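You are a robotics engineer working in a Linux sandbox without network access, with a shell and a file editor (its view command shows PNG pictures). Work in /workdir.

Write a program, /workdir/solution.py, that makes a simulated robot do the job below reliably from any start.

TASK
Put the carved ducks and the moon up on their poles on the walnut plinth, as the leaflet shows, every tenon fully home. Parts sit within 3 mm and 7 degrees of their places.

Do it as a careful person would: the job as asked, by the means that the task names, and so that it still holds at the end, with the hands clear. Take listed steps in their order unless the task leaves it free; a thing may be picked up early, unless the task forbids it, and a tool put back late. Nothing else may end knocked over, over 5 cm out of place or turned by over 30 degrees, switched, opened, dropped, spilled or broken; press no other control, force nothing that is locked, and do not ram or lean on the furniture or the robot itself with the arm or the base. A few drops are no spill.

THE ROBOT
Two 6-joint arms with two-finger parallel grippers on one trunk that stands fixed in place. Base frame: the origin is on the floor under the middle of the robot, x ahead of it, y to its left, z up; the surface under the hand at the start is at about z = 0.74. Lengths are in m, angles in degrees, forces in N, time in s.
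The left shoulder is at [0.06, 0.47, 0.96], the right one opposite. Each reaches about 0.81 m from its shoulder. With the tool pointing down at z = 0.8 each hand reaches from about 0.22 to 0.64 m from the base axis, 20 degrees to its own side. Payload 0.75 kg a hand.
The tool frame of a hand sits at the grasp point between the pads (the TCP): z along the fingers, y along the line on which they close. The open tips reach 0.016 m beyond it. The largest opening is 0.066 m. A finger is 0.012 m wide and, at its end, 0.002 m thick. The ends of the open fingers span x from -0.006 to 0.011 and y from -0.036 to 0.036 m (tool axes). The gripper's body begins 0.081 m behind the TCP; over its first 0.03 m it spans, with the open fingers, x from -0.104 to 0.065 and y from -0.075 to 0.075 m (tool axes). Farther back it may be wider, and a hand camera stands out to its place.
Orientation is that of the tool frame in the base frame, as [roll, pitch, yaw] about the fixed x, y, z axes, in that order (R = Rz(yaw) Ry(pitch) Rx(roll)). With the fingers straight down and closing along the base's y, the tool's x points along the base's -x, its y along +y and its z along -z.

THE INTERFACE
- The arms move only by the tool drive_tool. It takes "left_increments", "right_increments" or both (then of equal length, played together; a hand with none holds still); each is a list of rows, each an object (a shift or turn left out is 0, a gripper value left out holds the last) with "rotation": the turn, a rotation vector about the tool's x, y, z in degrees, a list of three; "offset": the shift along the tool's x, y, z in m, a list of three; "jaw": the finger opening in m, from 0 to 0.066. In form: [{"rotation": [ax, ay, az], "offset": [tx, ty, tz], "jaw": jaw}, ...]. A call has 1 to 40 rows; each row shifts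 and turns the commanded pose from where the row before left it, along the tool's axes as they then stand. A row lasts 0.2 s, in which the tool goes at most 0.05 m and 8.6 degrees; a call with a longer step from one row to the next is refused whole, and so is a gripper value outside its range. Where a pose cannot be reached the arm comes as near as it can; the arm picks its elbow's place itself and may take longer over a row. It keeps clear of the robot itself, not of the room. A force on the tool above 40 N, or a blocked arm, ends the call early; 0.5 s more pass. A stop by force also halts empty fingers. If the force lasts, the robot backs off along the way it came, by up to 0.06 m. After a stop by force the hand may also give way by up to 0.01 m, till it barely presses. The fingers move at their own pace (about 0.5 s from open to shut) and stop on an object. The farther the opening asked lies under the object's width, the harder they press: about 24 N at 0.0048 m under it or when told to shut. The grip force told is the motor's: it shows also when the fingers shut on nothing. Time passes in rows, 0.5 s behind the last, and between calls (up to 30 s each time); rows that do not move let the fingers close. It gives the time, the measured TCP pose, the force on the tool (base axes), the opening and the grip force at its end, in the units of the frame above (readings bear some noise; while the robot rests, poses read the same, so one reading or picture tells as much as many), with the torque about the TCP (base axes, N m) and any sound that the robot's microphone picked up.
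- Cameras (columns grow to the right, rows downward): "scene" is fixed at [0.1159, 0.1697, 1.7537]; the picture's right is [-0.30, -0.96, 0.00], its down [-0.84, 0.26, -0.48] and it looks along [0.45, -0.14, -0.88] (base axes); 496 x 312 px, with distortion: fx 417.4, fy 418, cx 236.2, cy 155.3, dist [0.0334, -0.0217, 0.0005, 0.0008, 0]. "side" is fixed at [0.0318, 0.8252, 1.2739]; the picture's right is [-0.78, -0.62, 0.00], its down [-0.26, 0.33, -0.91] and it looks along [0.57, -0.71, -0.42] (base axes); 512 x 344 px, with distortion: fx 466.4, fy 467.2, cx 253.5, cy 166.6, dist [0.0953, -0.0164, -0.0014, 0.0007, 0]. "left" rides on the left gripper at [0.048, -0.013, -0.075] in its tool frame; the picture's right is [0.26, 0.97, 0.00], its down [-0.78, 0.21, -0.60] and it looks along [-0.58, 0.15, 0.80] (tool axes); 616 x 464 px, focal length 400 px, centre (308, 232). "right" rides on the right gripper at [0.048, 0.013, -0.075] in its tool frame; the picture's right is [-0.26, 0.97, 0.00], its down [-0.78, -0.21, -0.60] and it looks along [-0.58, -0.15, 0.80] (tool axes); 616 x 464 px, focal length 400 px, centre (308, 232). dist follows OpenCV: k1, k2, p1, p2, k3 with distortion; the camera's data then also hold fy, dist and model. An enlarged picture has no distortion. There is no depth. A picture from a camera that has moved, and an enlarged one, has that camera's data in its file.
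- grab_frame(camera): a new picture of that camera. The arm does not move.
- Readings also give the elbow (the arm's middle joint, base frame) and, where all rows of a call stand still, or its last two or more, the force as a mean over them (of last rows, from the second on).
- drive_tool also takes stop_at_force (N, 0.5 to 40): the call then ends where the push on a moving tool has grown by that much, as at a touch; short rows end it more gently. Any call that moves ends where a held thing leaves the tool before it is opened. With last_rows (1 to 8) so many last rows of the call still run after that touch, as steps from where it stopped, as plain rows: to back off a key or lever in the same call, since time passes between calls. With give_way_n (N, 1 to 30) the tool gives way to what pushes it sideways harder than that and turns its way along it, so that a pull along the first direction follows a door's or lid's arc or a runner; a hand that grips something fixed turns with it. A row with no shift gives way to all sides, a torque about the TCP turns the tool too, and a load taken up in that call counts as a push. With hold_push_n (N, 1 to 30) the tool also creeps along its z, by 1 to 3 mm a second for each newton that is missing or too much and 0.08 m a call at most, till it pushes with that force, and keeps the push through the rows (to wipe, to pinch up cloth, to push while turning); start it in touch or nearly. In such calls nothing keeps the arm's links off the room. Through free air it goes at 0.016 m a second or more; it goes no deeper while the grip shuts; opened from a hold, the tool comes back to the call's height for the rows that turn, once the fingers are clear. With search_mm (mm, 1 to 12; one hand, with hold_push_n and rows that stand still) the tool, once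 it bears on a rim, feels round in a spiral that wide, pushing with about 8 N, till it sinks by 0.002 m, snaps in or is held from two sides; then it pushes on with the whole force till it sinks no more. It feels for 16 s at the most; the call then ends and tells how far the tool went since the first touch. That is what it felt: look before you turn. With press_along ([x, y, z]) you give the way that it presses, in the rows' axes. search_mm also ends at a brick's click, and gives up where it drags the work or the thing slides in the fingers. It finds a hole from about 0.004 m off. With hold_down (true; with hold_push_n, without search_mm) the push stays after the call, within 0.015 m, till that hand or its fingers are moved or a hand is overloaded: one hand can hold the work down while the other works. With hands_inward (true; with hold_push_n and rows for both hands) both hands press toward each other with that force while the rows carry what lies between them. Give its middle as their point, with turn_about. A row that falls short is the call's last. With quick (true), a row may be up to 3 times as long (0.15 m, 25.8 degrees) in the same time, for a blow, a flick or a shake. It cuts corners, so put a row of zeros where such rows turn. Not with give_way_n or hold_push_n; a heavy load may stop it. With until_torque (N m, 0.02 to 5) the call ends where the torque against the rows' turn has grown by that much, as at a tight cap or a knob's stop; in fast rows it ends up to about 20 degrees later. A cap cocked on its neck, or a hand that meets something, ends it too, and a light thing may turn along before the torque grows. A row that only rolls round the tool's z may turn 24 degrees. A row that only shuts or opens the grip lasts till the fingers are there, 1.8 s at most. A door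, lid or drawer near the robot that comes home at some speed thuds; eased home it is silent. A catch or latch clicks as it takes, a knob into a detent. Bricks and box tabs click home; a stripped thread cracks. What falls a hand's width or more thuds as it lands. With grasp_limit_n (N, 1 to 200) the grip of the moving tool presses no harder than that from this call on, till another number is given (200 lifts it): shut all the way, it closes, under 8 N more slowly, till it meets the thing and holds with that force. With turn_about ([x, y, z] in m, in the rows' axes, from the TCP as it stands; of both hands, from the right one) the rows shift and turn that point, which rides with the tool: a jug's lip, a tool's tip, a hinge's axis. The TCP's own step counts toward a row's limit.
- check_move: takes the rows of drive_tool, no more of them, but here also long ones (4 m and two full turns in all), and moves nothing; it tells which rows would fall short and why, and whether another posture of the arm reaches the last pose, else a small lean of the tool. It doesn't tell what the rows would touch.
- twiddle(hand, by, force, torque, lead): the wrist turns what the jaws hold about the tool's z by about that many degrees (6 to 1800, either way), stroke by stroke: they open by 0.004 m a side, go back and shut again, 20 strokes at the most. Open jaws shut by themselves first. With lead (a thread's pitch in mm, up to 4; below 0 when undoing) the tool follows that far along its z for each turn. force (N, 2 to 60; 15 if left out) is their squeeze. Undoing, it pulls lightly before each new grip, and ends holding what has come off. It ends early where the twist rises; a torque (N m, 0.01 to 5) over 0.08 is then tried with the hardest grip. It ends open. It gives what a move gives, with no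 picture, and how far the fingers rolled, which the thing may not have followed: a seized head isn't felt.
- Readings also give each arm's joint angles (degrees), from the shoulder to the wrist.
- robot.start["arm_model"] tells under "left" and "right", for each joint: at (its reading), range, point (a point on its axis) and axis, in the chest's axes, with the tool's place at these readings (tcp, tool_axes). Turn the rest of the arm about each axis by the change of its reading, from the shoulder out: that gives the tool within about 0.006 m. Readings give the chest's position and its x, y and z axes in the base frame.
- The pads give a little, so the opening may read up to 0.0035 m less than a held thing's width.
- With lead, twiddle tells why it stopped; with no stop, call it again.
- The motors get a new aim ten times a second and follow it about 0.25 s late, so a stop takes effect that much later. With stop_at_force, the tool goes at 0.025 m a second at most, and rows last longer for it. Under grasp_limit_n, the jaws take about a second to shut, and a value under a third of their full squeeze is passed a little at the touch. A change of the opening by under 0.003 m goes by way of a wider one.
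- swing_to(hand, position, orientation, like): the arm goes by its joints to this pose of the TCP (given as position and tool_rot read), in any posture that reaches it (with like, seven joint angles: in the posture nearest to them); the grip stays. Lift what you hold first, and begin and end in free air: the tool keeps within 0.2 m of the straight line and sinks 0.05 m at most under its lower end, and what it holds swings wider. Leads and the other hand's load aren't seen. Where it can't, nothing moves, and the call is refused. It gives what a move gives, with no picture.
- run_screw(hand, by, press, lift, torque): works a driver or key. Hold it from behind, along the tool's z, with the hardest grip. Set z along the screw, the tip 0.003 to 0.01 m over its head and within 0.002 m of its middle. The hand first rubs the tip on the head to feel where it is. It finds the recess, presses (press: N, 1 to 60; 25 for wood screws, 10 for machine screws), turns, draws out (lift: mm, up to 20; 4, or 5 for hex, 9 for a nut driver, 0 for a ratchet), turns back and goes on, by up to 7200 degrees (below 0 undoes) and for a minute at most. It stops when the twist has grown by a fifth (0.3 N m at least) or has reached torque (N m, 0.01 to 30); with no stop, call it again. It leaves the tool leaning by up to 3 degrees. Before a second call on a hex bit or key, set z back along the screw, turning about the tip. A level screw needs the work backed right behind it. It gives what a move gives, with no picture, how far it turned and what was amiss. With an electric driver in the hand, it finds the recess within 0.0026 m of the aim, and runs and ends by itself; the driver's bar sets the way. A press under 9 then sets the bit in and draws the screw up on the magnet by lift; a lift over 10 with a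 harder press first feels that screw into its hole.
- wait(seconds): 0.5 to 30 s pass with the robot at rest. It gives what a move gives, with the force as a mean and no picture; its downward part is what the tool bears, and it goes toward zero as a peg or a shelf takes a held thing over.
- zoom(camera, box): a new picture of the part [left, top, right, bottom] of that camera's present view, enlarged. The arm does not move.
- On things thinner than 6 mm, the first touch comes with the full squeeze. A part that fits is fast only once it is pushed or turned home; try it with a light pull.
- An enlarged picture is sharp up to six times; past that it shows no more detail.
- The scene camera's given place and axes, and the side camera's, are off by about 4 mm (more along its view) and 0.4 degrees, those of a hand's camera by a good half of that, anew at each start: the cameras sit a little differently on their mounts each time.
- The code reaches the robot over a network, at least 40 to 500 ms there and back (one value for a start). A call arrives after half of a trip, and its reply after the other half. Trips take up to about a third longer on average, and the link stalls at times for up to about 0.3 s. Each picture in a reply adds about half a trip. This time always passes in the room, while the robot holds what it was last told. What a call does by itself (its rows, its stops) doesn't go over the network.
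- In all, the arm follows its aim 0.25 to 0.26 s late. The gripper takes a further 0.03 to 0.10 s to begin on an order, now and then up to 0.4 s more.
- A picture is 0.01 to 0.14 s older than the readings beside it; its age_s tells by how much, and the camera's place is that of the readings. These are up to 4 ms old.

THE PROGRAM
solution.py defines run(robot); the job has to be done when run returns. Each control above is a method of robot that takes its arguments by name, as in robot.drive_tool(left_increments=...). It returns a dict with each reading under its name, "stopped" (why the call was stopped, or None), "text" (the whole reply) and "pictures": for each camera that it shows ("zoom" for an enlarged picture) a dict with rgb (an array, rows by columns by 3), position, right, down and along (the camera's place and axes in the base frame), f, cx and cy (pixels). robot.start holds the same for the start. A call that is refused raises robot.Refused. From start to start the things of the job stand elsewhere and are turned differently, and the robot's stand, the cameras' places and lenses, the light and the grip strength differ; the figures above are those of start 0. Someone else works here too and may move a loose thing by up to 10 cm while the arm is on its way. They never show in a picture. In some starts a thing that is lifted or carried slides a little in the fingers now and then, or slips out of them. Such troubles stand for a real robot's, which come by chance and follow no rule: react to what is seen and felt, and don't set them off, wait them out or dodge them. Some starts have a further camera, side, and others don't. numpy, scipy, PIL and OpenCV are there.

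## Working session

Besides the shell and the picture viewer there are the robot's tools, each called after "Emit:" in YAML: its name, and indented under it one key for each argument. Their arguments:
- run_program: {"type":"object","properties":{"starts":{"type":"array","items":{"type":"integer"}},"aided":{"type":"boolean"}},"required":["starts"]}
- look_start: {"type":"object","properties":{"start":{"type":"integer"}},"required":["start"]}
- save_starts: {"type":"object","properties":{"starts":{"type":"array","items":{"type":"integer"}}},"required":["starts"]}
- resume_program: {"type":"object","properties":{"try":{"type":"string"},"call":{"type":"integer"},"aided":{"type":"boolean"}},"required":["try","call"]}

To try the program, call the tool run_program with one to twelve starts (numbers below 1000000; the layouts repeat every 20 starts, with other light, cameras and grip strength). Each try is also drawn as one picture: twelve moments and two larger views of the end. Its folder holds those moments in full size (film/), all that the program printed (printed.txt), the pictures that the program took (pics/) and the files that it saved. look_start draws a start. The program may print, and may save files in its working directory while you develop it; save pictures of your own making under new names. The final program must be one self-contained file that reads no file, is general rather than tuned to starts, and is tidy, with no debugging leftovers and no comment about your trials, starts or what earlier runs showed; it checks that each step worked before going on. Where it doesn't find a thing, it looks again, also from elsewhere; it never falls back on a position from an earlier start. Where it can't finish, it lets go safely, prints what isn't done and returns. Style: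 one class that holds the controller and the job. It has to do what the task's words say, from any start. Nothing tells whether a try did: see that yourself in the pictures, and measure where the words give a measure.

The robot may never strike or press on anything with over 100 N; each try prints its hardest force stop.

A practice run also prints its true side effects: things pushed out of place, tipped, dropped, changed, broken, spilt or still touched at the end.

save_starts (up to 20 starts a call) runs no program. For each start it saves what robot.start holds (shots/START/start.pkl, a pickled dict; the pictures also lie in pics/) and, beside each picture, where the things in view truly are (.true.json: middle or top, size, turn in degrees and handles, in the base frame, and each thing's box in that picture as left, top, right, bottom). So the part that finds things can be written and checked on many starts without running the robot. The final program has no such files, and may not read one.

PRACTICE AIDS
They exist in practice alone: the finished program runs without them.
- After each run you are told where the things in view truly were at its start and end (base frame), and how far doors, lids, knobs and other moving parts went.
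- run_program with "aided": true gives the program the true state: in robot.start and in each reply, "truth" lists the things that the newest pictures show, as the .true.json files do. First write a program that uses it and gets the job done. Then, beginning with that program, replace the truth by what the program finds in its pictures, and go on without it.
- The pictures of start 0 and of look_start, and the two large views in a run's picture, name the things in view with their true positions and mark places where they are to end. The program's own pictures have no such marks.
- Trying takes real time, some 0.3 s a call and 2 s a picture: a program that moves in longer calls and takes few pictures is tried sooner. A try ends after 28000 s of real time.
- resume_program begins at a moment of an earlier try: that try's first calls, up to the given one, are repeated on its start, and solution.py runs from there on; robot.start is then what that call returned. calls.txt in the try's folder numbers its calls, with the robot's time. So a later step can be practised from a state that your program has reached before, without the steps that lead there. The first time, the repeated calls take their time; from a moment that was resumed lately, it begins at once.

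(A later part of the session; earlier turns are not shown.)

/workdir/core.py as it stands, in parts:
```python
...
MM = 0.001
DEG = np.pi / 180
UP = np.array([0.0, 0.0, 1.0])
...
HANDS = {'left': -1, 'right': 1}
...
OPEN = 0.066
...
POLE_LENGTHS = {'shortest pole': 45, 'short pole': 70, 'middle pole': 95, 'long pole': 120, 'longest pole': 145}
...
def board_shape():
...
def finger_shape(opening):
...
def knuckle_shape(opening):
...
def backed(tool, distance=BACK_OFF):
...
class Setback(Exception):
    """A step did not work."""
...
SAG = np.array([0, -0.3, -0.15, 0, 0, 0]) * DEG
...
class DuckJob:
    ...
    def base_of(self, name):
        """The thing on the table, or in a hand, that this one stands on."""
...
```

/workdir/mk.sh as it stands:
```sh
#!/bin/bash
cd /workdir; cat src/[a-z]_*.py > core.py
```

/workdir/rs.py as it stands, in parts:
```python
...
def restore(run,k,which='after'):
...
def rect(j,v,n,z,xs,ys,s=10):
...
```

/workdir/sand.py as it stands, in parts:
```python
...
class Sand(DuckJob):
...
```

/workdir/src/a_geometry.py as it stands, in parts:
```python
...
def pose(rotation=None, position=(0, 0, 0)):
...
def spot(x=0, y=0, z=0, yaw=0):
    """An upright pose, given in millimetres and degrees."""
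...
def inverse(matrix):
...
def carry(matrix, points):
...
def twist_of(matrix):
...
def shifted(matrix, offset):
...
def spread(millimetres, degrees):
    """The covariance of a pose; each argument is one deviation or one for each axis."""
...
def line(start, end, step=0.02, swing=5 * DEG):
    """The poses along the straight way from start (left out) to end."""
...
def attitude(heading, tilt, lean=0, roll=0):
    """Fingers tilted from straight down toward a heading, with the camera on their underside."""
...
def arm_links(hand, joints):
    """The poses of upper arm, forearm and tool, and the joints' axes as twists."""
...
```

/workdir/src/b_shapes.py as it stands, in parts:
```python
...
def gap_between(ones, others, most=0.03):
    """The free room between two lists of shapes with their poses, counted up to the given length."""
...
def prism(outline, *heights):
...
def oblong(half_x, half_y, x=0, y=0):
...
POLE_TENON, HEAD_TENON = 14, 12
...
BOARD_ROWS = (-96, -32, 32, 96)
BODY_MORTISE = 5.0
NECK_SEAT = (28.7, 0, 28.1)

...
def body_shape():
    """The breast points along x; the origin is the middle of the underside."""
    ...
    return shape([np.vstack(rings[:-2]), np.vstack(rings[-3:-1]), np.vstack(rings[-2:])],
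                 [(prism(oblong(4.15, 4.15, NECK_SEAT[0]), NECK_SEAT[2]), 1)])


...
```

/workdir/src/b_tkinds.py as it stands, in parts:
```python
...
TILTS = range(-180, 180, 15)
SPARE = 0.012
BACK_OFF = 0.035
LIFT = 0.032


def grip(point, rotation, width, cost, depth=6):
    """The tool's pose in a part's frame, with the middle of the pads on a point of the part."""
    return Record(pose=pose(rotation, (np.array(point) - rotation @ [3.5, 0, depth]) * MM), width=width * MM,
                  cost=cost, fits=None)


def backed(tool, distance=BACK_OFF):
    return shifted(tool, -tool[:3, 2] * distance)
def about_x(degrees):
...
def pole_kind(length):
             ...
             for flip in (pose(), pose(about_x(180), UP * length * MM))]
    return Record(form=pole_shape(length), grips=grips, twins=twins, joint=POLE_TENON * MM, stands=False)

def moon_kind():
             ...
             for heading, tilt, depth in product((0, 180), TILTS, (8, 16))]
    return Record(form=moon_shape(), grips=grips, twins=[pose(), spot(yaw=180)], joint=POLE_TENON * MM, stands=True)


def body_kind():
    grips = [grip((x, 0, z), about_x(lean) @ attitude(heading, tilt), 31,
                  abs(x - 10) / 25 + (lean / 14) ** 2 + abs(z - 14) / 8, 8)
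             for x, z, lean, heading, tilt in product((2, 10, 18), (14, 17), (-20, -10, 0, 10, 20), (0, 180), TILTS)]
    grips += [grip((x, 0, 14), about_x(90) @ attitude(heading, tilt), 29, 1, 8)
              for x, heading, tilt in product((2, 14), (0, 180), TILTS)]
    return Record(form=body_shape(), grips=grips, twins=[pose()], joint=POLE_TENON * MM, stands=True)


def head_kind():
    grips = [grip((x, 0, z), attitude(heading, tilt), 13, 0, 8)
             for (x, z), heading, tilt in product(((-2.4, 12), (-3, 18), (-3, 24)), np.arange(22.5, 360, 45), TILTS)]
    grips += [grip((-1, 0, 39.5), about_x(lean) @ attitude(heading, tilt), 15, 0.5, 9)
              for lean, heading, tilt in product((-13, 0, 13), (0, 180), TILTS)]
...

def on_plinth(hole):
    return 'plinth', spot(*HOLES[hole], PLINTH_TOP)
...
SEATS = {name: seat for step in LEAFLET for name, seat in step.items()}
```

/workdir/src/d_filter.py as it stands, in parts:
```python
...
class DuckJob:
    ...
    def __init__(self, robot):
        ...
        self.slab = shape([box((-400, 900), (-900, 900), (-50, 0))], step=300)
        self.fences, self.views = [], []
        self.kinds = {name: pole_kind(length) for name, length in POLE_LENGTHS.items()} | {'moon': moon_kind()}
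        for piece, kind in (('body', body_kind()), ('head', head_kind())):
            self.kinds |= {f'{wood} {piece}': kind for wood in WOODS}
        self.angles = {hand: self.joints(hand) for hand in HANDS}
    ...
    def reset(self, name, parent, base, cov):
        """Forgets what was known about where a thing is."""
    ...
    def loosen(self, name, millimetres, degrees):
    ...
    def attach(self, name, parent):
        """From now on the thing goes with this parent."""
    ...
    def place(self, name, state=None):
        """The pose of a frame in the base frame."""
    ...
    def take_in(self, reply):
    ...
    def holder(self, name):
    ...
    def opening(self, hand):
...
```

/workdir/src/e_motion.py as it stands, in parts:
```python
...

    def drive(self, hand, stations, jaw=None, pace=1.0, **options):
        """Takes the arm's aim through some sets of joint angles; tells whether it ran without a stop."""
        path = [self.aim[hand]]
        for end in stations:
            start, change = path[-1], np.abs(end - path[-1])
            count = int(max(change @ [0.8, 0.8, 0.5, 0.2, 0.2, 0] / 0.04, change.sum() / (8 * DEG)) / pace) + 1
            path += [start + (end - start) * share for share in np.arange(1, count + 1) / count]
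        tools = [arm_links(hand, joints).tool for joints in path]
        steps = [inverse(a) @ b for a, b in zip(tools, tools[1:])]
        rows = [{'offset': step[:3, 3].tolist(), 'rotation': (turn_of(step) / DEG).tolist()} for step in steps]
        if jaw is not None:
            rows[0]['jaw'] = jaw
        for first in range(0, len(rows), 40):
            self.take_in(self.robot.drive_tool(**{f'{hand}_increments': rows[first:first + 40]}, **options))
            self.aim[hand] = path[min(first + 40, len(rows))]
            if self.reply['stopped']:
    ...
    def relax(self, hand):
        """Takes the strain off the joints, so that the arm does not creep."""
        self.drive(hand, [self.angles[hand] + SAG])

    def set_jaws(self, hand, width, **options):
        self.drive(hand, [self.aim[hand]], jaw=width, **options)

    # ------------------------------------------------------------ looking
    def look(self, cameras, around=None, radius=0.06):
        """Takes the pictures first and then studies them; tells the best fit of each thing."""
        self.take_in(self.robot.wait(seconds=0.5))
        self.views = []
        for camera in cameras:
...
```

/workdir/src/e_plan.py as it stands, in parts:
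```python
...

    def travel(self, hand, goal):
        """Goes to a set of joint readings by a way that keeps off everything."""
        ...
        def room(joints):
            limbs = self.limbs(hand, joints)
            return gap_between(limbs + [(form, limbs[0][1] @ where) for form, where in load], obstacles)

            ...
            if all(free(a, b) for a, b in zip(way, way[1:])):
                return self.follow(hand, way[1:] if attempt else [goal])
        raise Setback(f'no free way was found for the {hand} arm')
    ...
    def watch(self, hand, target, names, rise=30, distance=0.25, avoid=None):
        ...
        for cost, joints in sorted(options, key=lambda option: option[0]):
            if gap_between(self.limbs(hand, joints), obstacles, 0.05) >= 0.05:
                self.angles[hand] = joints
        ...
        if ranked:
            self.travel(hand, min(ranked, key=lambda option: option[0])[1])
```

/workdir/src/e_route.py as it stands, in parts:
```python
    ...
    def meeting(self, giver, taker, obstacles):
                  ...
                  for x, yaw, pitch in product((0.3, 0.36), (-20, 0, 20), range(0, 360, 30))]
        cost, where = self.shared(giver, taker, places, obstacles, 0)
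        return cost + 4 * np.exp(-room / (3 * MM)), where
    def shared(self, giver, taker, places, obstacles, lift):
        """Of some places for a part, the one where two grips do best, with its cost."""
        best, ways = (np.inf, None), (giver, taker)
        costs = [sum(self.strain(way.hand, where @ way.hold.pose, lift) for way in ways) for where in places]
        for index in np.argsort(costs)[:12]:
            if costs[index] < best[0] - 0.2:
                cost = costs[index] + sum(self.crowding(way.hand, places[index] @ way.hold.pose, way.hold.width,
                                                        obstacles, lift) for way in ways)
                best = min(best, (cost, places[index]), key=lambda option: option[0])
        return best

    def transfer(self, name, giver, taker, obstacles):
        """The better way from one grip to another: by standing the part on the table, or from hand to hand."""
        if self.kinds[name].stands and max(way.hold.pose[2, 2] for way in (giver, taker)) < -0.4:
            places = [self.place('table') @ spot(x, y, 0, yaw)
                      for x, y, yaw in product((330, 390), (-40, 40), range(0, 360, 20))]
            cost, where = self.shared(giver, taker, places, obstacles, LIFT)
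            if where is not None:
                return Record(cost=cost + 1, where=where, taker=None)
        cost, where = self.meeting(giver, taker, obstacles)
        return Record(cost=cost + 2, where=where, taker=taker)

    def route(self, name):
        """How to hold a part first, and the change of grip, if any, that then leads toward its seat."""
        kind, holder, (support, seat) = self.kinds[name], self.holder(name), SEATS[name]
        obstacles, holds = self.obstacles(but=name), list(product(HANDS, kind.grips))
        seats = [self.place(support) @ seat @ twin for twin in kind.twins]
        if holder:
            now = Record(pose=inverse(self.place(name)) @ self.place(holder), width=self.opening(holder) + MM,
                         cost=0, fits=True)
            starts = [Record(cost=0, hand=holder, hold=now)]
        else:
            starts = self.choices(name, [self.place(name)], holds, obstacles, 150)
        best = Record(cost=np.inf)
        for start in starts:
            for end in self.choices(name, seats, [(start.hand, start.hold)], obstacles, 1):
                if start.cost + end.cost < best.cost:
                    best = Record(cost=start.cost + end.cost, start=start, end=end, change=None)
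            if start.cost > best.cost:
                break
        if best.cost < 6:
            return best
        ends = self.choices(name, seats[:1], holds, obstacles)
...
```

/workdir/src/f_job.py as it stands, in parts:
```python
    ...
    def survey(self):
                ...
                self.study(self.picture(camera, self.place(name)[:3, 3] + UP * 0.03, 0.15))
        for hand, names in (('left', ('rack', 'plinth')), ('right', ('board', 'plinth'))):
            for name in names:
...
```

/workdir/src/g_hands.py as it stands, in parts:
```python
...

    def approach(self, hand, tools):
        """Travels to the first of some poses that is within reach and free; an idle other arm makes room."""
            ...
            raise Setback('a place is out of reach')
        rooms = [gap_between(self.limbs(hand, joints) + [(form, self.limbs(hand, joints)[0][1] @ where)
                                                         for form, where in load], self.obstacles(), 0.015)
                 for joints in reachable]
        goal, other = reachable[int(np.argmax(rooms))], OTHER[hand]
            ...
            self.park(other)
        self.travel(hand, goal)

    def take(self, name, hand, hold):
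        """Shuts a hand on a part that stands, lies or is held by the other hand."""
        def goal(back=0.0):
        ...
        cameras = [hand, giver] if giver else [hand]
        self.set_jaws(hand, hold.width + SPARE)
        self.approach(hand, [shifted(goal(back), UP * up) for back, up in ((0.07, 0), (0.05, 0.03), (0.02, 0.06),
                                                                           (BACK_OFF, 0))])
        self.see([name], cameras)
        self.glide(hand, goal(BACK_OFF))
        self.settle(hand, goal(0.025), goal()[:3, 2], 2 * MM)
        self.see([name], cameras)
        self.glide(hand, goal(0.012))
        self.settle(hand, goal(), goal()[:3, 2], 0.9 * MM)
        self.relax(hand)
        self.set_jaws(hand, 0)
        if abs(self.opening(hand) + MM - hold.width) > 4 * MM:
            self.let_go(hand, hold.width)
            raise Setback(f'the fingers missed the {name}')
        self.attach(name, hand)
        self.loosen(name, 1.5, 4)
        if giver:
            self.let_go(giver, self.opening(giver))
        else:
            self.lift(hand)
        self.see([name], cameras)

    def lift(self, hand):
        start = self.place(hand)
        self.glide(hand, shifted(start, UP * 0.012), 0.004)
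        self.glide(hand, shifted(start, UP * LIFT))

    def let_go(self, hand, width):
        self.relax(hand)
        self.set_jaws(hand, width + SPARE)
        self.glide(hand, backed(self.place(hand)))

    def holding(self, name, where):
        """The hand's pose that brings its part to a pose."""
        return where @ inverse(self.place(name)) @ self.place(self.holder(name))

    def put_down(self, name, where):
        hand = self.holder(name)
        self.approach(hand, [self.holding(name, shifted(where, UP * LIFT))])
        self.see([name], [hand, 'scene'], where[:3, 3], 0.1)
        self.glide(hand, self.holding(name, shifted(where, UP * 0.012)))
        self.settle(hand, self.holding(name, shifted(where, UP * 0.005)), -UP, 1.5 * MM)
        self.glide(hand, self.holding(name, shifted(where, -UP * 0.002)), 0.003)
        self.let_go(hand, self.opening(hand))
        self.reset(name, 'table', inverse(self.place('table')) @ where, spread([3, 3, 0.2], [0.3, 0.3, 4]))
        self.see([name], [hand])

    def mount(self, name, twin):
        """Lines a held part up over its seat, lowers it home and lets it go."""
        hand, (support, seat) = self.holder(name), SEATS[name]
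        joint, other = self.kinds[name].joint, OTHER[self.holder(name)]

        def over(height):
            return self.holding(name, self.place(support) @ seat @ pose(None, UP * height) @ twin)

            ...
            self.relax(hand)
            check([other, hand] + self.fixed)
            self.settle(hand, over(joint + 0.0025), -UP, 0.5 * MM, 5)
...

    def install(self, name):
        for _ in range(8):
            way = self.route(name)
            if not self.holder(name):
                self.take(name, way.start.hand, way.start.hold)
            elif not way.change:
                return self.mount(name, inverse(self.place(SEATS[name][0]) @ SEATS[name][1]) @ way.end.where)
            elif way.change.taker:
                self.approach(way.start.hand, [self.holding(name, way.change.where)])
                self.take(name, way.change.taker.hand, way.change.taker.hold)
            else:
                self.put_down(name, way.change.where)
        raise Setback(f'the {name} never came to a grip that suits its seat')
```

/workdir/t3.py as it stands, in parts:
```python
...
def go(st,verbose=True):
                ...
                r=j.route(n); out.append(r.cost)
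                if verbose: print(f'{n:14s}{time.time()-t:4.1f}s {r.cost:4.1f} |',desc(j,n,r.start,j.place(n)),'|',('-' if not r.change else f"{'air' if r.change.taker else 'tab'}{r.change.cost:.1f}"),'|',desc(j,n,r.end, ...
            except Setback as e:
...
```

View /workdir/tmp/a.png

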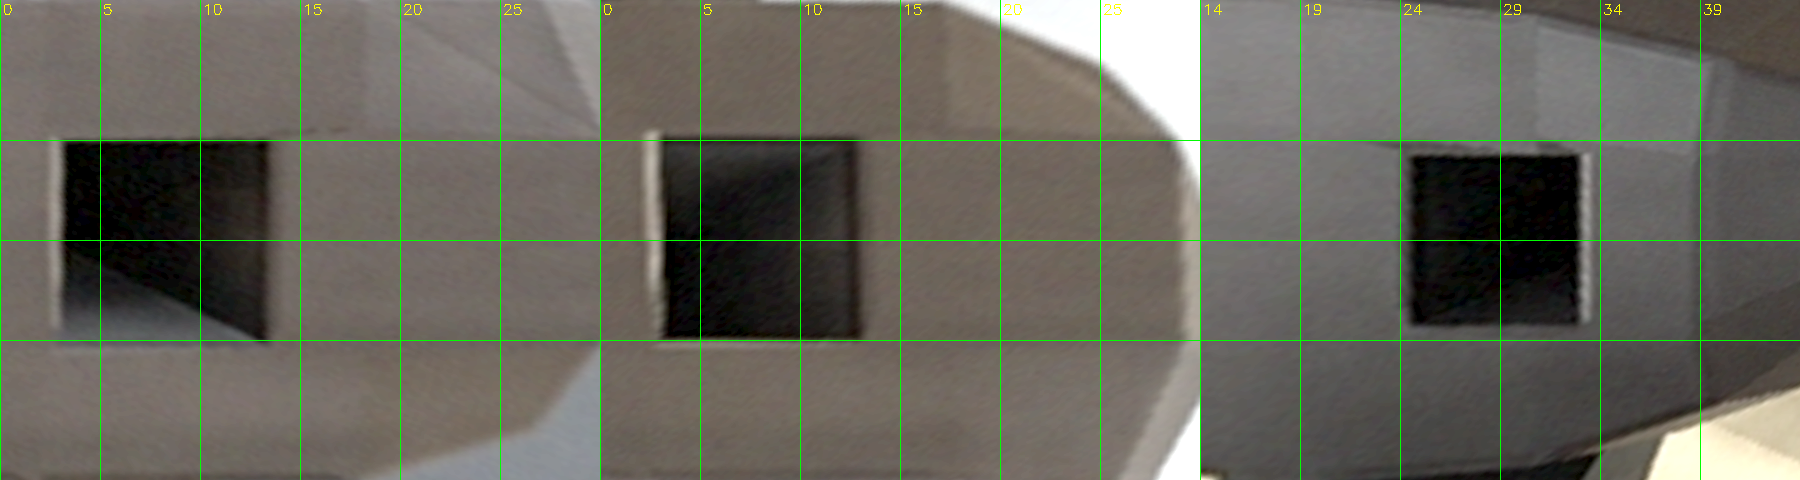

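```bash
cd /workdir
python3 - <<'E'
s=open('src/b_shapes.py').read()
s=s.replace("BODY_MORTISE = 5.0","BODY_MORTISE = 8.0").replace("NECK_SEAT = (28.7, 0, 28.1)","NECK_SEAT = (28.8, 0, 28.1)")
s=s.replace("[(prism(oblong(4.15, 4.15, NECK_SEAT[0]), NECK_SEAT[2]), 1)])","[(prism(oblong(4.15, 4.15, NECK_SEAT[0]), NECK_SEAT[2]), 1),\n                  (prism(oblong(5.15, 5.15, BODY_MORTISE), 0), -1)])")
open('src/b_shapes.py','w').write(s)

s=open('src/b_tkinds.py').read()
a=s.index('def grip'); b=s.index('def backed')
s=s[:a]+'''def grip(point, rotation, width, cost, depth=6, after=None):
    """The tool's pose in a part's frame, with the pads on a point of it; a slanted grip ends as another."""
    return Record(pose=pose(rotation, (np.array(point) - rotation @ [3.5, 0, depth]) * MM), width=width * MM,
                  cost=cost, after=after, fits=None)


'''+s[b:]
a=s.index('def body_kind'); b=s.index('def head_kind')
s=s[:a]+'''def body_kind():
    grips = [grip((-9, 0, 13.7), about_x(90) @ attitude(heading, tilt), 27, 0.8, 7)
             for heading, tilt in product((0, 180), TILTS)]
    for x, heading, tilt in product((5, 10, 15), (0, 180), TILTS):
        square = grip((x, 0, 14), attitude(heading, tilt), 31, abs(x - 10) / 25, 8)
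        grips += [square] + [grip((x, 0, 14 + abs(lean) / 8), about_x(lean) @ attitude(heading + skew, tilt), 33,
                                  square.cost + (skew / 25) ** 2 + (lean / 12) ** 2, 8, square)
                             for skew, lean in product((-25, -13, 0, 13, 25), (-12, 0, 12))
                             if (skew or lean) and abs(tilt) <= 45]
    return Record(form=body_shape(), grips=grips, twins=[pose()], joint=POLE_TENON * MM)


'''+s[b:]
s=s.replace(", stands=False","").replace(", stands=True","")
open('src/b_tkinds.py','w').write(s)

s=open('src/e_route.py').read()
a=s.index("        cost, where = self.shared(giver, taker, places, obstacles, 0)")
s=s[:a]+'''        best, ways = (np.inf, None), (giver, taker)
        costs = [4 * np.exp(-room / (3 * MM)) + sum(self.strain(way.hand, where @ way.hold.pose, 0) for way in ways)
                 for where in places]
        for index in np.argsort(costs)[:6]:
            if costs[index] < best[0] - 0.2:
                cost = costs[index] + sum(self.crowding(way.hand, places[index] @ way.hold.pose, way.hold.width,
                                                        obstacles, 0) for way in ways)
                best = min(best, (cost, places[index]), key=lambda option: option[0])
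        return best

    def route(self, name):
        """How to hold a part first, and where it goes then: to its seat, or to a meeting with the other hand."""
        kind, holder, (support, seat) = self.kinds[name], self.holder(name), SEATS[name]
        obstacles, holds = self.obstacles(but=name), list(product(HANDS, kind.grips))
        seats = [self.place(support) @ seat @ twin for twin in kind.twins]
        if holder:
            now = Record(pose=inverse(self.place(name)) @ self.place(holder), width=self.opening(holder) + MM,
                         cost=0, after=None, fits=True)
            starts = [Record(cost=0, hand=holder, hold=now)]
        else:
            starts = self.choices(name, [self.place(name)], holds, obstacles)
        starts = [Record(cost=way.cost, hand=way.hand, hold=way.hold.after or way.hold, first=way.hold)
                  for way in starts]
        best = Record(cost=np.inf)
        for start in starts:
            if start.cost < best.cost:
                for end in self.choices(name, seats, [(start.hand, start.hold)], obstacles, 1):
                    if start.cost + end.cost < best.cost:
                        best = Record(cost=start.cost + end.cost, start=start, taker=None, where=end.where)
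        if best.cost < 6:
            return best
        holds = [(hand, hold) for hand, hold in holds if hold.after is None]
        ends = self.choices(name, seats[:1], holds, obstacles, 30)
        for start, end in sorted(product(starts, ends), key=lambda pair: pair[0].cost + pair[1].cost):
            if start.hand != end.hand and start.cost + end.cost + 4 < best.cost:
                cost, where = self.meeting(start, end, obstacles)
                if start.cost + end.cost + cost + 3 < best.cost:
                    best = Record(cost=start.cost + end.cost + cost + 3, start=start, taker=end, where=where)
        if best.cost < np.inf:
            return best
        if not starts or not ends:
            raise Setback(f'no grip was found for the {name}')
        return self.roundabout(name, starts[0], ends, holds, obstacles)

    def roundabout(self, name, start, ends, holds, obstacles):
        """A passing to the other hand after which, if may be, one more leads to the seat."""
        best = Record(cost=np.inf)
        for index in self.chance.permutation(len(holds))[:500]:
            between = Record(hand=holds[index][0], hold=holds[index][1])
            if between.hand != start.hand and best.cost > 4 and self.fits(name, between.hold):
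                cost, where = self.meeting(start, between, obstacles)
                cost += between.hold.cost
                if cost < best.cost:
                    cost += min(8, *(end.cost + self.meeting(between, end, obstacles)[0] for end in ends[:10:2]))
                    if cost < best.cost:
                        best = Record(cost=cost, start=start, taker=between, where=where)
        if best.cost == np.inf:
            raise Setback(f'the {name} cannot be passed on')
        return best

'''
open('src/e_route.py','w').write(s)

s=open('src/e_motion.py').read()
a=s.index("    def drive"); b=s.index("        if jaw is not None")
s=s[:a]+'''    def drive(self, hand, stations, jaw=None, pace=1.0, **options):
        """Takes the arm's aim through some sets of joint angles; tells whether it ran without a stop."""
        path, steps = [self.aim[hand]], []
        for end in stations:
            count, longest = 1, np.inf
            while longest > 1:
                part = np.linspace(path[-1], end, count + 1)
                tools = [arm_links(hand, joints).tool for joints in part]
                twists = [twist_of(inverse(a) @ b) for a, b in zip(tools, tools[1:])]
                longest = max(*np.linalg.norm(np.reshape(twists, (-1, 2, 3)), axis=2).max(0) / [0.045, 8.3 * DEG],
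                              np.abs(part[1] - part[0]).max() / (10 * DEG)) / pace
                count = int(count * longest) + 1
            path, steps = path + list(part[1:]), steps + twists
        rows = [{'offset': step[:3].tolist(), 'rotation': (step[3:] / DEG).tolist()} for step in steps]
'''+s[b:]
s=s.replace('''        self.drive(hand, [self.angles[hand] + SAG])

    def set_jaws(self, hand, width, **options):
        self.drive(hand, [self.aim[hand]], jaw=width, **options)
''','''        if np.abs(self.aim[hand] - self.angles[hand] - SAG).max() > 0.02 * DEG:
            self.drive(hand, [self.angles[hand] + SAG])
            self.aim[hand] = self.angles[hand] + SAG
            return True
        return False

    def set_jaws(self, hand, width):
        self.drive(hand, [self.aim[hand]], jaw=width)
''')
s=s.replace('''        self.take_in(self.robot.wait(seconds=0.5))
        self.views = []''','''        if not any([self.relax(hand) for hand in HANDS]):
            self.take_in(self.robot.wait(seconds=0.5))
        self.views = []''')
open('src/e_motion.py','w').write(s)

s=open('src/e_plan.py').read()
s=s.replace("def travel(self, hand, goal):","def travel(self, hand, goal, jaw=None):").replace("limbs = self.limbs(hand, joints)\n            return","limbs = self.limbs(hand, joints, max(jaw or 0, self.opening(hand)))\n            return")
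s=s.replace("return self.follow(hand, way[1:] if attempt else [goal])","return self.follow(hand, (way[1:] if attempt else [goal]) + [goal], jaw=jaw)")
s=s.replace("self.travel(hand, min(ranked, key=lambda option: option[0])[1])","self.travel(hand, min(ranked, key=lambda option: option[0])[1], OPEN)")
s=s.replace("gap_between(self.limbs(hand, joints), obstacles, 0.05) >= 0.05","gap_between(self.limbs(hand, joints, OPEN), obstacles, 0.05) >= 0.05")
open('src/e_plan.py','w').write(s)

s=open('src/f_job.py').read()
s=s[:s.index("        for hand, names in (('left'")]+'''        for hand, name in (('left', 'rack'), ('right', 'board')):
            self.watch(hand, carry(self.place(name), UP * 0.04), [name, 'plinth'], 55, 0.3)
            self.see([name], [hand])

'''
open('src/f_job.py','w').write(s)

s=open('src/g_hands.py').read()
s=s.replace("def approach(self, hand, tools):","def approach(self, hand, tools, jaw=None):").replace("        self.travel(hand, goal)\n","        self.travel(hand, goal, jaw)\n")
s=s.replace('''        rooms = [gap_between(self.limbs(hand, joints) + [(form, self.limbs(hand, joints)[0][1] @ where)
                                                         for form, where in load], self.obstacles(), 0.015)
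                 for joints in reachable]''','''        rooms = [gap_between(limbs + [(form, limbs[0][1] @ where) for form, where in load], self.obstacles(), 0.015)
                 for limbs in (self.limbs(hand, joints, jaw) for joints in reachable)]''')
s=s.replace('''        self.set_jaws(hand, hold.width + SPARE)
        self.approach(hand, [shifted(goal(back), UP * up) for back, up in ((0.07, 0), (0.05, 0.03), (0.02, 0.06),
                                                                           (BACK_OFF, 0))])
''','''        waits = ((0.07, 0), (0.05, 0.03), (0.02, 0.06), (BACK_OFF, 0))
        self.approach(hand, [shifted(goal(back), UP * up) for back, up in waits], hold.width + SPARE)
''')
s=s.replace('''        self.glide(hand, goal(BACK_OFF))
        self.settle(hand, goal(0.025), goal()[:3, 2], 2 * MM)
        self.see([name], cameras)
        self.glide(hand, goal(0.012))
''','''        self.follow(hand, self.trace(hand, line(self.place(hand), goal(BACK_OFF)) + [goal(0.028)]))
        self.see([name], cameras)
        self.settle(hand, goal(0.02), goal()[:3, 2], 2 * MM)
        self.glide(hand, goal(0.004), pace=0.2)
''')
s=s.replace("abs(self.opening(hand) + MM - hold.width) > 4 * MM","abs(self.opening(hand) + MM - hold.width) > 5 * MM")
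s=s.replace("        self.loosen(name, 1.5, 4)\n","""        if hold.after:
            self.frames[name].base = self.frames[name].base @ hold.pose @ inverse(hold.after.pose)
        self.loosen(name, *((2.5, 6) if hold.after else (1.5, 4)))
""")
a=s.index("    def install"); s=s[:a]+'''    def install(self, name):
        for _ in range(8):
            way = self.route(name)
            if not self.holder(name):
                self.take(name, way.start.hand, way.start.first)
            elif way.taker:
                self.approach(way.start.hand, [self.holding(name, way.where)])
                self.take(name, way.taker.hand, way.taker.hold)
            else:
                return self.mount(name, inverse(self.place(SEATS[name][0]) @ SEATS[name][1]) @ way.where)
        raise Setback(f'the {name} never came to a grip that suits its seat')

'''
s=s.replace("            self.relax(hand)\n            check([other, hand] + self.fixed)","            check([other, hand] + self.fixed)")
open('src/g_hands.py','w').write(s)
s=open('t3.py').read()
a=s.index("                if verbose: print(f'{n:14s}"); b=s.index("            except")
s=s[:a]+"""                if verbose: print(f'{n:14s}{time.time()-t:4.1f}s {r.cost:4.1f} |',desc(j,n,Record(hand=r.start.hand,hold=r.start.first,cost=r.start.cost),j.place(n)),'|',desc(j,n,r.taker,r.taker.where)+f' air {r.cost-3-r.start.cost-r.taker.cost:.1f}' if r.taker else desc(j,n,r.start,r.where))
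"""+s[b:]
open('t3.py','w').write(s)
E
./mk.sh; time python3 t3.py 0
```

```text
middle pole    3.1s  2.1 | l c0.7 hd  90 t 60 camD y[-0. -1.  0.] p[-1. 84.] e25 | l c0.7 hd -85 t 60 camD y[-0. -1.  0.] p[-1. 84.] e9
longest pole   2.5s  1.3 | l c0.8 hd  90 t 30 camD y[-0. -1.  0.] p[-1. 72.] e22 | l c0.8 hd   5 t 30 camD y[-0. -1.  0.] p[-1. 72.] e34
long pole      1.7s  0.7 | l c0.4 hd  90 t 30 camD y[-0. -1.  0.] p[-1. 42.] e29 | l c0.4 hd -85 t 30 camD y[-0. -1.  0.] p[-1. 42.] e43Traceback (most recent call last):
  File "/workdir/t3.py", line 20, in <module>
    for st in sys.argv[1:]: print(st,np.round(go(int(st),len(sys.argv)==2),1),flush=True)
                                              ~~^^^^^^^^^^^^^^^^^^^^^^^^^^
  File "/workdir/t3.py", line 13, in go
    if verbose: print(f'{n:14s}{time.time()-t:4.1f}s {r.cost:4.1f} |',desc(j,n,Record(hand=r.start.hand,hold=r.start.first,cost=r.start.cost),j.place(n)),'|',desc(j,n,r.taker,r.taker.where)+f' air {r.cost-3-r.start.cost-r.taker.cost:.1f}' if r.taker else desc(j,n,r.start,r.where))
                                                                                                                                                                               ^^^^^^^^^^^^^
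AttributeError: 'types.SimpleNamespace' object has no attribute 'where'

real	0m18.720s
user	0m15.734s
sys	0m1.844s
```

```bash
cd /workdir && cat > t5.py <<'E'
from t4 import *
j=Sand(int(sys.argv[1]))
def gripper(way, spare, back):
    tool, width = backed(way.hold.pose, back), round((way.hold.width + spare) / MM)
    return [(finger_shape(width), tool), (knuckle_shape(width), tool), (j.wrists[way.hand], tool)]
for step in LEAFLET:
    for n,(sup,seat) in step.items():
        if 'body' in n:
            ob=j.obstacles(but=n); H=list(product(HANDS,j.kinds[n].grips)); t=time.time()
            S=j.choices(n,[j.place(n)],H,ob); E=j.choices(n,[j.place(sup)@seat],[h for h in H if h[1].after is None],ob,30); print(n,len(S),len(E),round(time.time()-t,1))
            for w in S[:3]: print('   S',desc(j,n,w,w.where))
            for w in E[:5]:
                s=Record(hand=S[0].hand,hold=S[0].hold.after or S[0].hold)
                print('   E',desc(j,n,w,w.where),[[round(gap_between([a],[b])*1000) for a in gripper(s,0,0)] for b in gripper(w,SPARE,0)],round(j.meeting(s,w,ob)[0],1))
        j.reset(n,sup,seat,spread(0,0))
E
python3 t5.py 0
```

```text
pale body 60 2 2.9
   S r c0.7 hd  90 t 15 camU y[0. 1. 0.] p[10. 15.] e29
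   S r c0.9 hd -90 t  0 camD y[0. 1. 0.] p[10. 15.] e15
   S r c0.9 hd  90 t 15 camU y[0. 1. 0.] p[ 5. 15.] e28
   E r c3.3 hd  20 t 90 camD y[0. 0. 1.] p[-9. 14.] e22 [[4, 9, 21], [11, 6, 25], [24, 26, 19]] inf
   E r c3.7 hd  20 t 90 camU y[-0. -0. -1.] p[-9. 14.] e21 [[3, 8, 20], [14, 10, 25], [24, 26, 18]] inf
walnut body 0 30 0.5Traceback (most recent call last):
  File "/workdir/t5.py", line 13, in <module>
    s=Record(hand=S[0].hand,hold=S[0].hold.after or S[0].hold)
                  ~^^^
IndexError: list index out of range
```

```bash
cd /workdir && python3 - <<'E'
s=open('src/b_tkinds.py').read()
s=s.replace('''    grips = [grip((-9, 0, 13.7), about_x(90) @ attitude(heading, tilt), 27, 0.8, 7)
             for heading, tilt in product((0, 180), TILTS)]
    for x, heading, tilt in product((5, 10, 15), (0, 180), TILTS):''','''    grips = [grip((x, 0, z), about_x(90) @ attitude(heading, tilt), 28, 0.8, 9)
             for (x, z), heading, tilt in product(((-9, 13.7), (25, 15.2)), (0, 180), TILTS)]
    for x, heading, tilt in product((3, 10, 17), (0, 180), TILTS):''')
open('src/b_tkinds.py','w').write(s)
E
./mk.sh; python3 - <<'E'
from t4 import *
j=Sand(0); table(j,'walnut body',j.place('walnut body'),10)
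j.reset('middle pole',*SEATS['middle pole'],spread(0,0)); j.reset('longest pole',*SEATS['longest pole'],spread(0,0))
table(j,'pale body',j.place('middle pole')@SEATS['pale body'][1],10)
E
```

```text
walnut body 2
   r c4.1 hd  59 t 35 camU y[0.2 1.  0.2] p[ 3. 16.] e1 fing/cherry body/at:-1 wrist/walnut head/at:1 fing/board/at:2
   r c3.1 hd  66 t 49 camD y[-0.2 -1.  -0.2] p[ 4. 16.] e5 fing/cherry body/at:-5 knu/cherry body/at:-5 wrist/walnut head/back:-2
pale body 61
   l c0.8 hd -72 t 45 camD y[ 0.2 -1.   0. ] p[11. 15.] e16 wrist/longest pole/at:8
   l c0.9 hd -72 t 45 camD y[ 0.2 -1.   0. ] p[18. 15.] e19 wrist/longest pole/at:4 knu/longest pole/back:7
   l c1.5 hd -72 t 45 camD y[ 0.2 -1.   0. ] p[ 4. 15.] e13 
   l c1.7 hd -61 t 49 camD y[ 0.2 -1.   0.2] p[ 4. 16.] e21 
   l c0.9 hd -10 t 90 camU y[-0. -0. -1.] p[26. 15.] e24 fing/middle pole/at:2
   r c0.9 hd  20 t 90 camD y[0. 0. 1.] p[-10.  14.] e23 fing/middle pole/at:2
   l c0.9 hd -10 t 90 camU y[0. 0. 1.] p[26. 15.] e22 fing/middle pole/at:2
   r c0.9 hd  20 t 90 camU y[-0. -0. -1.] p[-10.  14.] e21 fing/middle pole/at:2
   l c1.1 hd -25 t 90 camU y[0. 0. 1.] p[26. 15.] e16 fing/middle pole/at:1
   l c1.2 hd -25 t 90 camU y[-0. -0. -1.] p[26. 15.] e15 fing/middle pole/at:1
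```

```bash
cd /workdir && cat > t6.py <<'E'
from t4 import *
j=Sand(0); n='walnut body'; where=j.place(n); j.reset('pale body',None,spot(z=-500),spread(0,0)); L=[]
part=[(j.kinds[n].form,pose())]
for x,hd,t,sk,le,dz in product((5,10,15,20),(0,180),range(-45,46,10),range(-40,41,10),range(-24,25,8),(0,3)):
    g=grip((x,0,14+dz+abs(le)/8),about_x(le)@attitude(hd+sk,t),31,0,8); T=where@g.pose
    st=j.strain('right',T)
    if st<2.2:
        for w in range(31,50):
            if gap_between([(finger_shape(w),g.pose)],part,MM)>-.5*MM: break
        g.width=w*MM-3*MM; W=Record(hand='right',hold=g,cost=st); c=j.crowding('right',T,g.width,j.obstacles(but=n)); 
        if c<np.inf: L.append((st+c+(sk/25)**2+(le/14)**2+dz/3,(x,hd,t,sk,le,dz,w,round(c,1)),W))
print(len(L))
for c,p,W in sorted(L,key=lambda e:e[0])[:12]: print(round(c,1),p,desc(j,n,W,where),why(j,n,W,where)[1])
E
time python3 t6.py
```

```text
20
5.1 (20, 180, 25, -10, 16, 3, 38, np.float64(1.5)) r c1.2 hd  52 t 32 camD y[-0.2 -0.9 -0.3] p[20. 20.] e7 fing/cherry body/at:4 fing/board/at:4 wrist/walnut head/at:6
5.7 (15, 0, -25, -10, 16, 3, 38, np.float64(2.0)) r c1.2 hd  52 t 32 camU y[0.2 0.9 0.3] p[15. 20.] e7 fing/cherry body/at:2 fing/board/at:4 wrist/fB/back:6
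5.9 (15, 180, 25, -10, 16, 3, 38, np.float64(2.0)) r c1.5 hd  52 t 32 camD y[-0.2 -0.9 -0.3] p[15. 20.] e5 fing/cherry body/at:2 fing/board/at:4 wrist/walnut head/at:5
6.5 (20, 180, 25, 0, 24, 3, 38, np.float64(2.0)) r c0.5 hd  49 t 34 camD y[-0.  -0.9 -0.4] p[20. 21.] e12 fing/board/at:2 fing/cherry body/at:3 knu/walnut head/back:7
6.6 (20, 0, -15, 0, 24, 3, 38, np.float64(1.8)) r c0.9 hd  33 t 28 camU y[0.  0.9 0.4] p[20. 21.] e8 fing/board/at:2 fing/cherry body/at:3
6.7 (10, 180, 25, -10, 16, 3, 37, np.float64(2.3)) r c1.9 hd  52 t 32 camD y[-0.2 -0.9 -0.3] p[10. 20.] e3 fing/cherry body/at:2 fing/board/at:4 wrist/walnut head/at:4
6.8 (15, 180, 25, 0, 24, 3, 38, np.float64(2.2)) r c0.6 hd  49 t 34 camD y[-0.  -0.9 -0.4] p[15. 21.] e11 fing/cherry body/at:2 fing/board/at:2 knu/cherry body/at:8
6.9 (20, 180, 15, 0, 24, 3, 38, np.float64(1.8)) r c1.1 hd  33 t 28 camD y[-0.  -0.9 -0.4] p[20. 21.] e7 fing/board/at:2 fing/cherry body/at:3
6.9 (15, 0, -25, 0, 24, 3, 38, np.float64(2.4)) r c0.6 hd  49 t 34 camU y[0.  0.9 0.4] p[15. 21.] e11 fing/cherry body/at:2 fing/board/at:2 wrist/fB/back:3
7.1 (15, 0, -15, 0, 24, 3, 38, np.float64(2.0)) r c1.1 hd  33 t 28 camU y[0.  0.9 0.4] p[15. 21.] e7 fing/cherry body/at:2 fing/board/at:2
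7.2 (5, 180, 25, -40, 8, 3, 49, np.float64(1.7)) r c1.6 hd  39 t 31 camD y[-0.6 -0.8 -0.1] p[ 5. 19.] e4 fing/cherry body/at:3 wrist/walnut head/at:5 knu/black head/at:6
7.3 (5, 180, 25, -40, 8, 0, 49, np.float64(2.6)) r c1.8 hd  39 t 31 camD y[-0.6 -0.8 -0.1] p[ 5. 16.] e4 fing/cherry body/at:1 fing/board/at:3 knu/black head/at:5
real	0m15.556s
user	0m15.477s
sys	0m0.113s
```

```bash
cd /workdir && python3 - <<'E'
s=open('src/b_tkinds.py').read()
a=s.index('def grip'); b=s.index('def backed')
s=s[:a]+'''def grip(point, rotation, width, cost, depth=6):
    """The tool's pose in a part's frame, with the middle of the pads on a point of the part."""
    return Record(pose=pose(rotation, (np.array(point) - rotation @ [3.5, 0, depth]) * MM), width=width * MM,
                  cost=cost, fits=None)


'''+s[b:]
a=s.index('    for x, heading, tilt in product((3, 10, 17)'); b=s.index('    return Record(form=body_shape')
s=s[:a]+'''    grips += [grip((x, 0, 14), attitude(heading, tilt), 31, abs(x - 10) / 25, 8)
              for x, heading, tilt in product((3, 10, 17), (0, 180), TILTS)]
'''+s[b:]
s=s.replace("def on_plinth",'''def board_kind():
    grips = [grip((50, end * 107, 19), attitude(heading, tilt), 32, 0, 10)
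             for end, heading, tilt in product((-1, 1), (90, 270), TILTS)]
    return Record(form=board_shape(), grips=grips)


def on_plinth''')
s=s.replace("LIFT = 0.032\n","LIFT = 0.032\nBOARD_AT_HAND = 0.465\n")
open('src/b_tkinds.py','w').write(s)
s=open('src/e_route.py').read()
s=s.replace("cost=0, after=None, fits=True","cost=0, fits=True")
s=s.replace('''        starts = [Record(cost=way.cost, hand=way.hand, hold=way.hold.after or way.hold, first=way.hold)
                  for way in starts]
''','').replace("        holds = [(hand, hold) for hand, hold in holds if hold.after is None]\n","")
open('src/e_route.py','w').write(s)
s=open('src/d_filter.py').read()
s=s.replace("        self.kinds = {name: pole_kind(length) for name, length in POLE_LENGTHS.items()} | {'moon': moon_kind()}\n","        self.kinds = {name: pole_kind(length) for name, length in POLE_LENGTHS.items()}\n        self.kinds |= {'moon': moon_kind(), 'board': board_kind()}\n")
s=s.replace("self.fences, self.views = [], []","self.fences, self.views, self.board_place = [], [], None")
open('src/d_filter.py','w').write(s)
s=open('lab.py').read().replace("| {'moon': moon_kind()}","| {'moon': moon_kind(), 'board': board_kind()}"); open('lab.py','w').write(s)
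s=open('src/g_hands.py').read()
s=s.replace('''    def take(self, name, hand, hold):
        """Shuts a hand on a part that stands, lies or is held by the other hand."""''','''    def grasp(self, name, hand, hold):
        """Shuts a hand on a thing that stands, lies or is held by the other hand."""''')
a=s.index("        self.attach(name, hand)"); b=s.index("    def let_go")
s=s[:a]+'''        self.attach(name, hand)

    def take(self, name, hand, hold):
        """Lifts a part, or takes it over from the other hand."""
        giver, base = self.holder(name), self.base_of(name)
        self.grasp(name, hand, hold)
        if giver:
            self.let_go(giver, self.opening(giver))
        else:
            start = self.place(hand)
            self.glide(hand, shifted(start, UP * 0.012), 0.004)
            self.glide(hand, shifted(start, UP * LIFT))
            self.loosen(base, [1, 1, 0], [0, 0, 0.5])
        self.loosen(name, 1.5, 5)
        self.see([name], [hand, giver] if giver else [hand])

    def stand(self, name, millimetres, degrees):
        """Notes that a thing stands on the table, about where it was last known."""
        where = self.place(name)
        level = spot(*where[:2, 3] / MM, 0, np.arctan2(where[1, 0], where[0, 0]) / DEG)
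        self.reset(name, 'table', level, spread([millimetres, millimetres, 0.2], [0.1, 0.1, degrees]))

    def slide_board(self, target):
        """Draws or pushes the duck board by its rail till its middle lies over a point."""
        for _ in range(4):
            where = self.place('board')
            shift = (target - where[:3, 3]) * [1, 1, 0]
            if np.linalg.norm(shift) < 0.02:
                return
            obstacles = self.obstacles(but='board')
            ways = [way for way in self.choices('board', [where], product(HANDS, self.kinds['board'].grips), obstacles)
                    if self.strain(way.hand, shifted(where, shift) @ way.hold.pose) < np.inf]
            if not ways:
                break
            hand = ways[0].hand
            self.grasp('board', hand, ways[0].hold)
            self.glide(hand, shifted(self.place(hand), shift), pace=0.15)
            self.relax(hand)
            self.stand('board', 3, 3)
            self.let_go(hand, self.opening(hand))
            self.see(['board'], [hand, 'scene'], self.place('board')[:3, 3], 0.16)
        raise Setback('the duck board could not be moved')

'''+s[b:]
s=s.replace("way.start.first","way.start.hold")
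s=s.replace('''    def install(self, name):
''','''    def install(self, name):
        if self.base_of(name) == 'board':
            if self.board_place is None:
                self.board_place = self.place('board')[:3, 3]
            self.slide_board(np.r_[BOARD_AT_HAND, self.board_place[1:]])
''')
open('src/g_hands.py','w').write(s)
s=open('t3.py').read()
s=s.replace("Record(hand=r.start.hand,hold=r.start.first,cost=r.start.cost)","r.start").replace("desc(j,n,r.taker,r.taker.where)+f' air {r.cost-3-r.start.cost-r.taker.cost:.1f}' if r.taker else","'ROUND' if r.taker and not hasattr(r.taker,'where') else desc(j,n,r.taker,r.taker.where)+f' air {r.cost-3-r.start.cost-r.taker.cost:.1f}' if r.taker else")
s=s.replace("            t=time.time()\n","            t=time.time()\n            if n=='pale body': j.frames['board'].base[0,3]=BOARD_AT_HAND\n")
open('t3.py','w').write(s)
E
./mk.sh; time python3 t3.py 0
```

```text
middle pole    2.2s  2.1 | l c0.7 hd  90 t 60 camD y[-0. -1.  0.] p[-1. 84.] e25 | l c0.7 hd -85 t 60 camD y[-0. -1.  0.] p[-1. 84.] e9
longest pole   2.3s  1.3 | l c0.8 hd  90 t 30 camD y[-0. -1.  0.] p[-1. 72.] e22 | l c0.8 hd   5 t 30 camD y[-0. -1.  0.] p[-1. 72.] e34
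long pole      1.7s  0.7 | l c0.4 hd  90 t 30 camD y[-0. -1.  0.] p[-1. 42.] e29 | l c0.4 hd -85 t 30 camD y[-0. -1.  0.] p[-1. 42.] e43
pale body      1.4s  7.8 | r c1.0 hd -90 t 15 camU y[-0. -1.  0.] p[ 3. 15.] e25 | l c3.0 hd -10 t 90 camU y[-0. -0. -1.] p[26. 15.] e24 air 0.8
moon           0.3s  1.3 | l c0.7 hd -90 t 45 camD y[0. 1. 0.] p[-1. 24.] e23 | l c0.7 hd -85 t 45 camD y[0. 1. 0.] p[-1. 24.] e30
walnut body    2.4s  9.1 | r c1.2 hd  90 t 15 camU y[0. 1. 0.] p[10. 15.] e12 | ROUND
short pole     1.8s  0.5 | l c0.2 hd -90 t 30 camU y[-0. -1.  0.] p[ 0. 26.] e49 | l c0.2 hd   5 t 30 camU y[-0. -1.  0.] p[ 0. 26.] e28
shortest pole  2.3s  0.7 | l c0.3 hd -90 t 45 camD y[0. 1. 0.] p[ 1. 22.] e40 | l c0.3 hd   5 t 45 camD y[0. 1. 0.] p[ 1. 22.] e19
black body     1.2s  7.7 | r c0.9 hd -90 t 15 camU y[-0. -1.  0.] p[ 3. 15.] e42 | l c2.9 hd -10 t 90 camU y[-0. -0. -1.] p[26. 15.] e36 air 0.8
cherry body    1.3s  7.7 | r c1.0 hd  90 t 15 camU y[0. 1. 0.] p[17. 15.] e38 | l c3.0 hd -10 t 90 camD y[-0. -0. -1.] p[-10.  14.] e20 air 0.7
pale head      3.2s  6.3 | r c0.9 hd   0 t 13 camD y[-0.  -1.  -0.2] p[-1. 41.] e23 | l c1.5 hd -18 t 75 camU y[-0.9  0.4  0. ] p[-2. 12.] e19 air 0.9
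cherry head    3.0s  5.3 | r c0.8 hd 130 t 20 camU y[ 0.   1.  -0.2] p[-0. 41.] e48 | l c0.5 hd  27 t 90 camD y[-0.9 -0.4  0. ] p[-3. 18.] e28 air 1.0
walnut head    7.1s  8.9 | r c0.2 hd -68 t 15 camU y[ 0.4 -0.9  0. ] p[-3. 25.] e44 | ROUND
black head     1.8s  5.4 | r c0.8 hd   0 t 13 camD y[-0.  -1.  -0.2] p[-1. 41.] e41 | l c0.6 hd -18 t 90 camU y[-0.9  0.4  0. ] p[-3. 18.] e28 air 1.0
0 [2.1 1.3 0.7 7.8 1.3 9.1 0.5 0.7 7.7 7.7 6.3 5.3 8.9 5.4]
real	0m37.212s
user	0m34.924s
sys	0m0.895s
```

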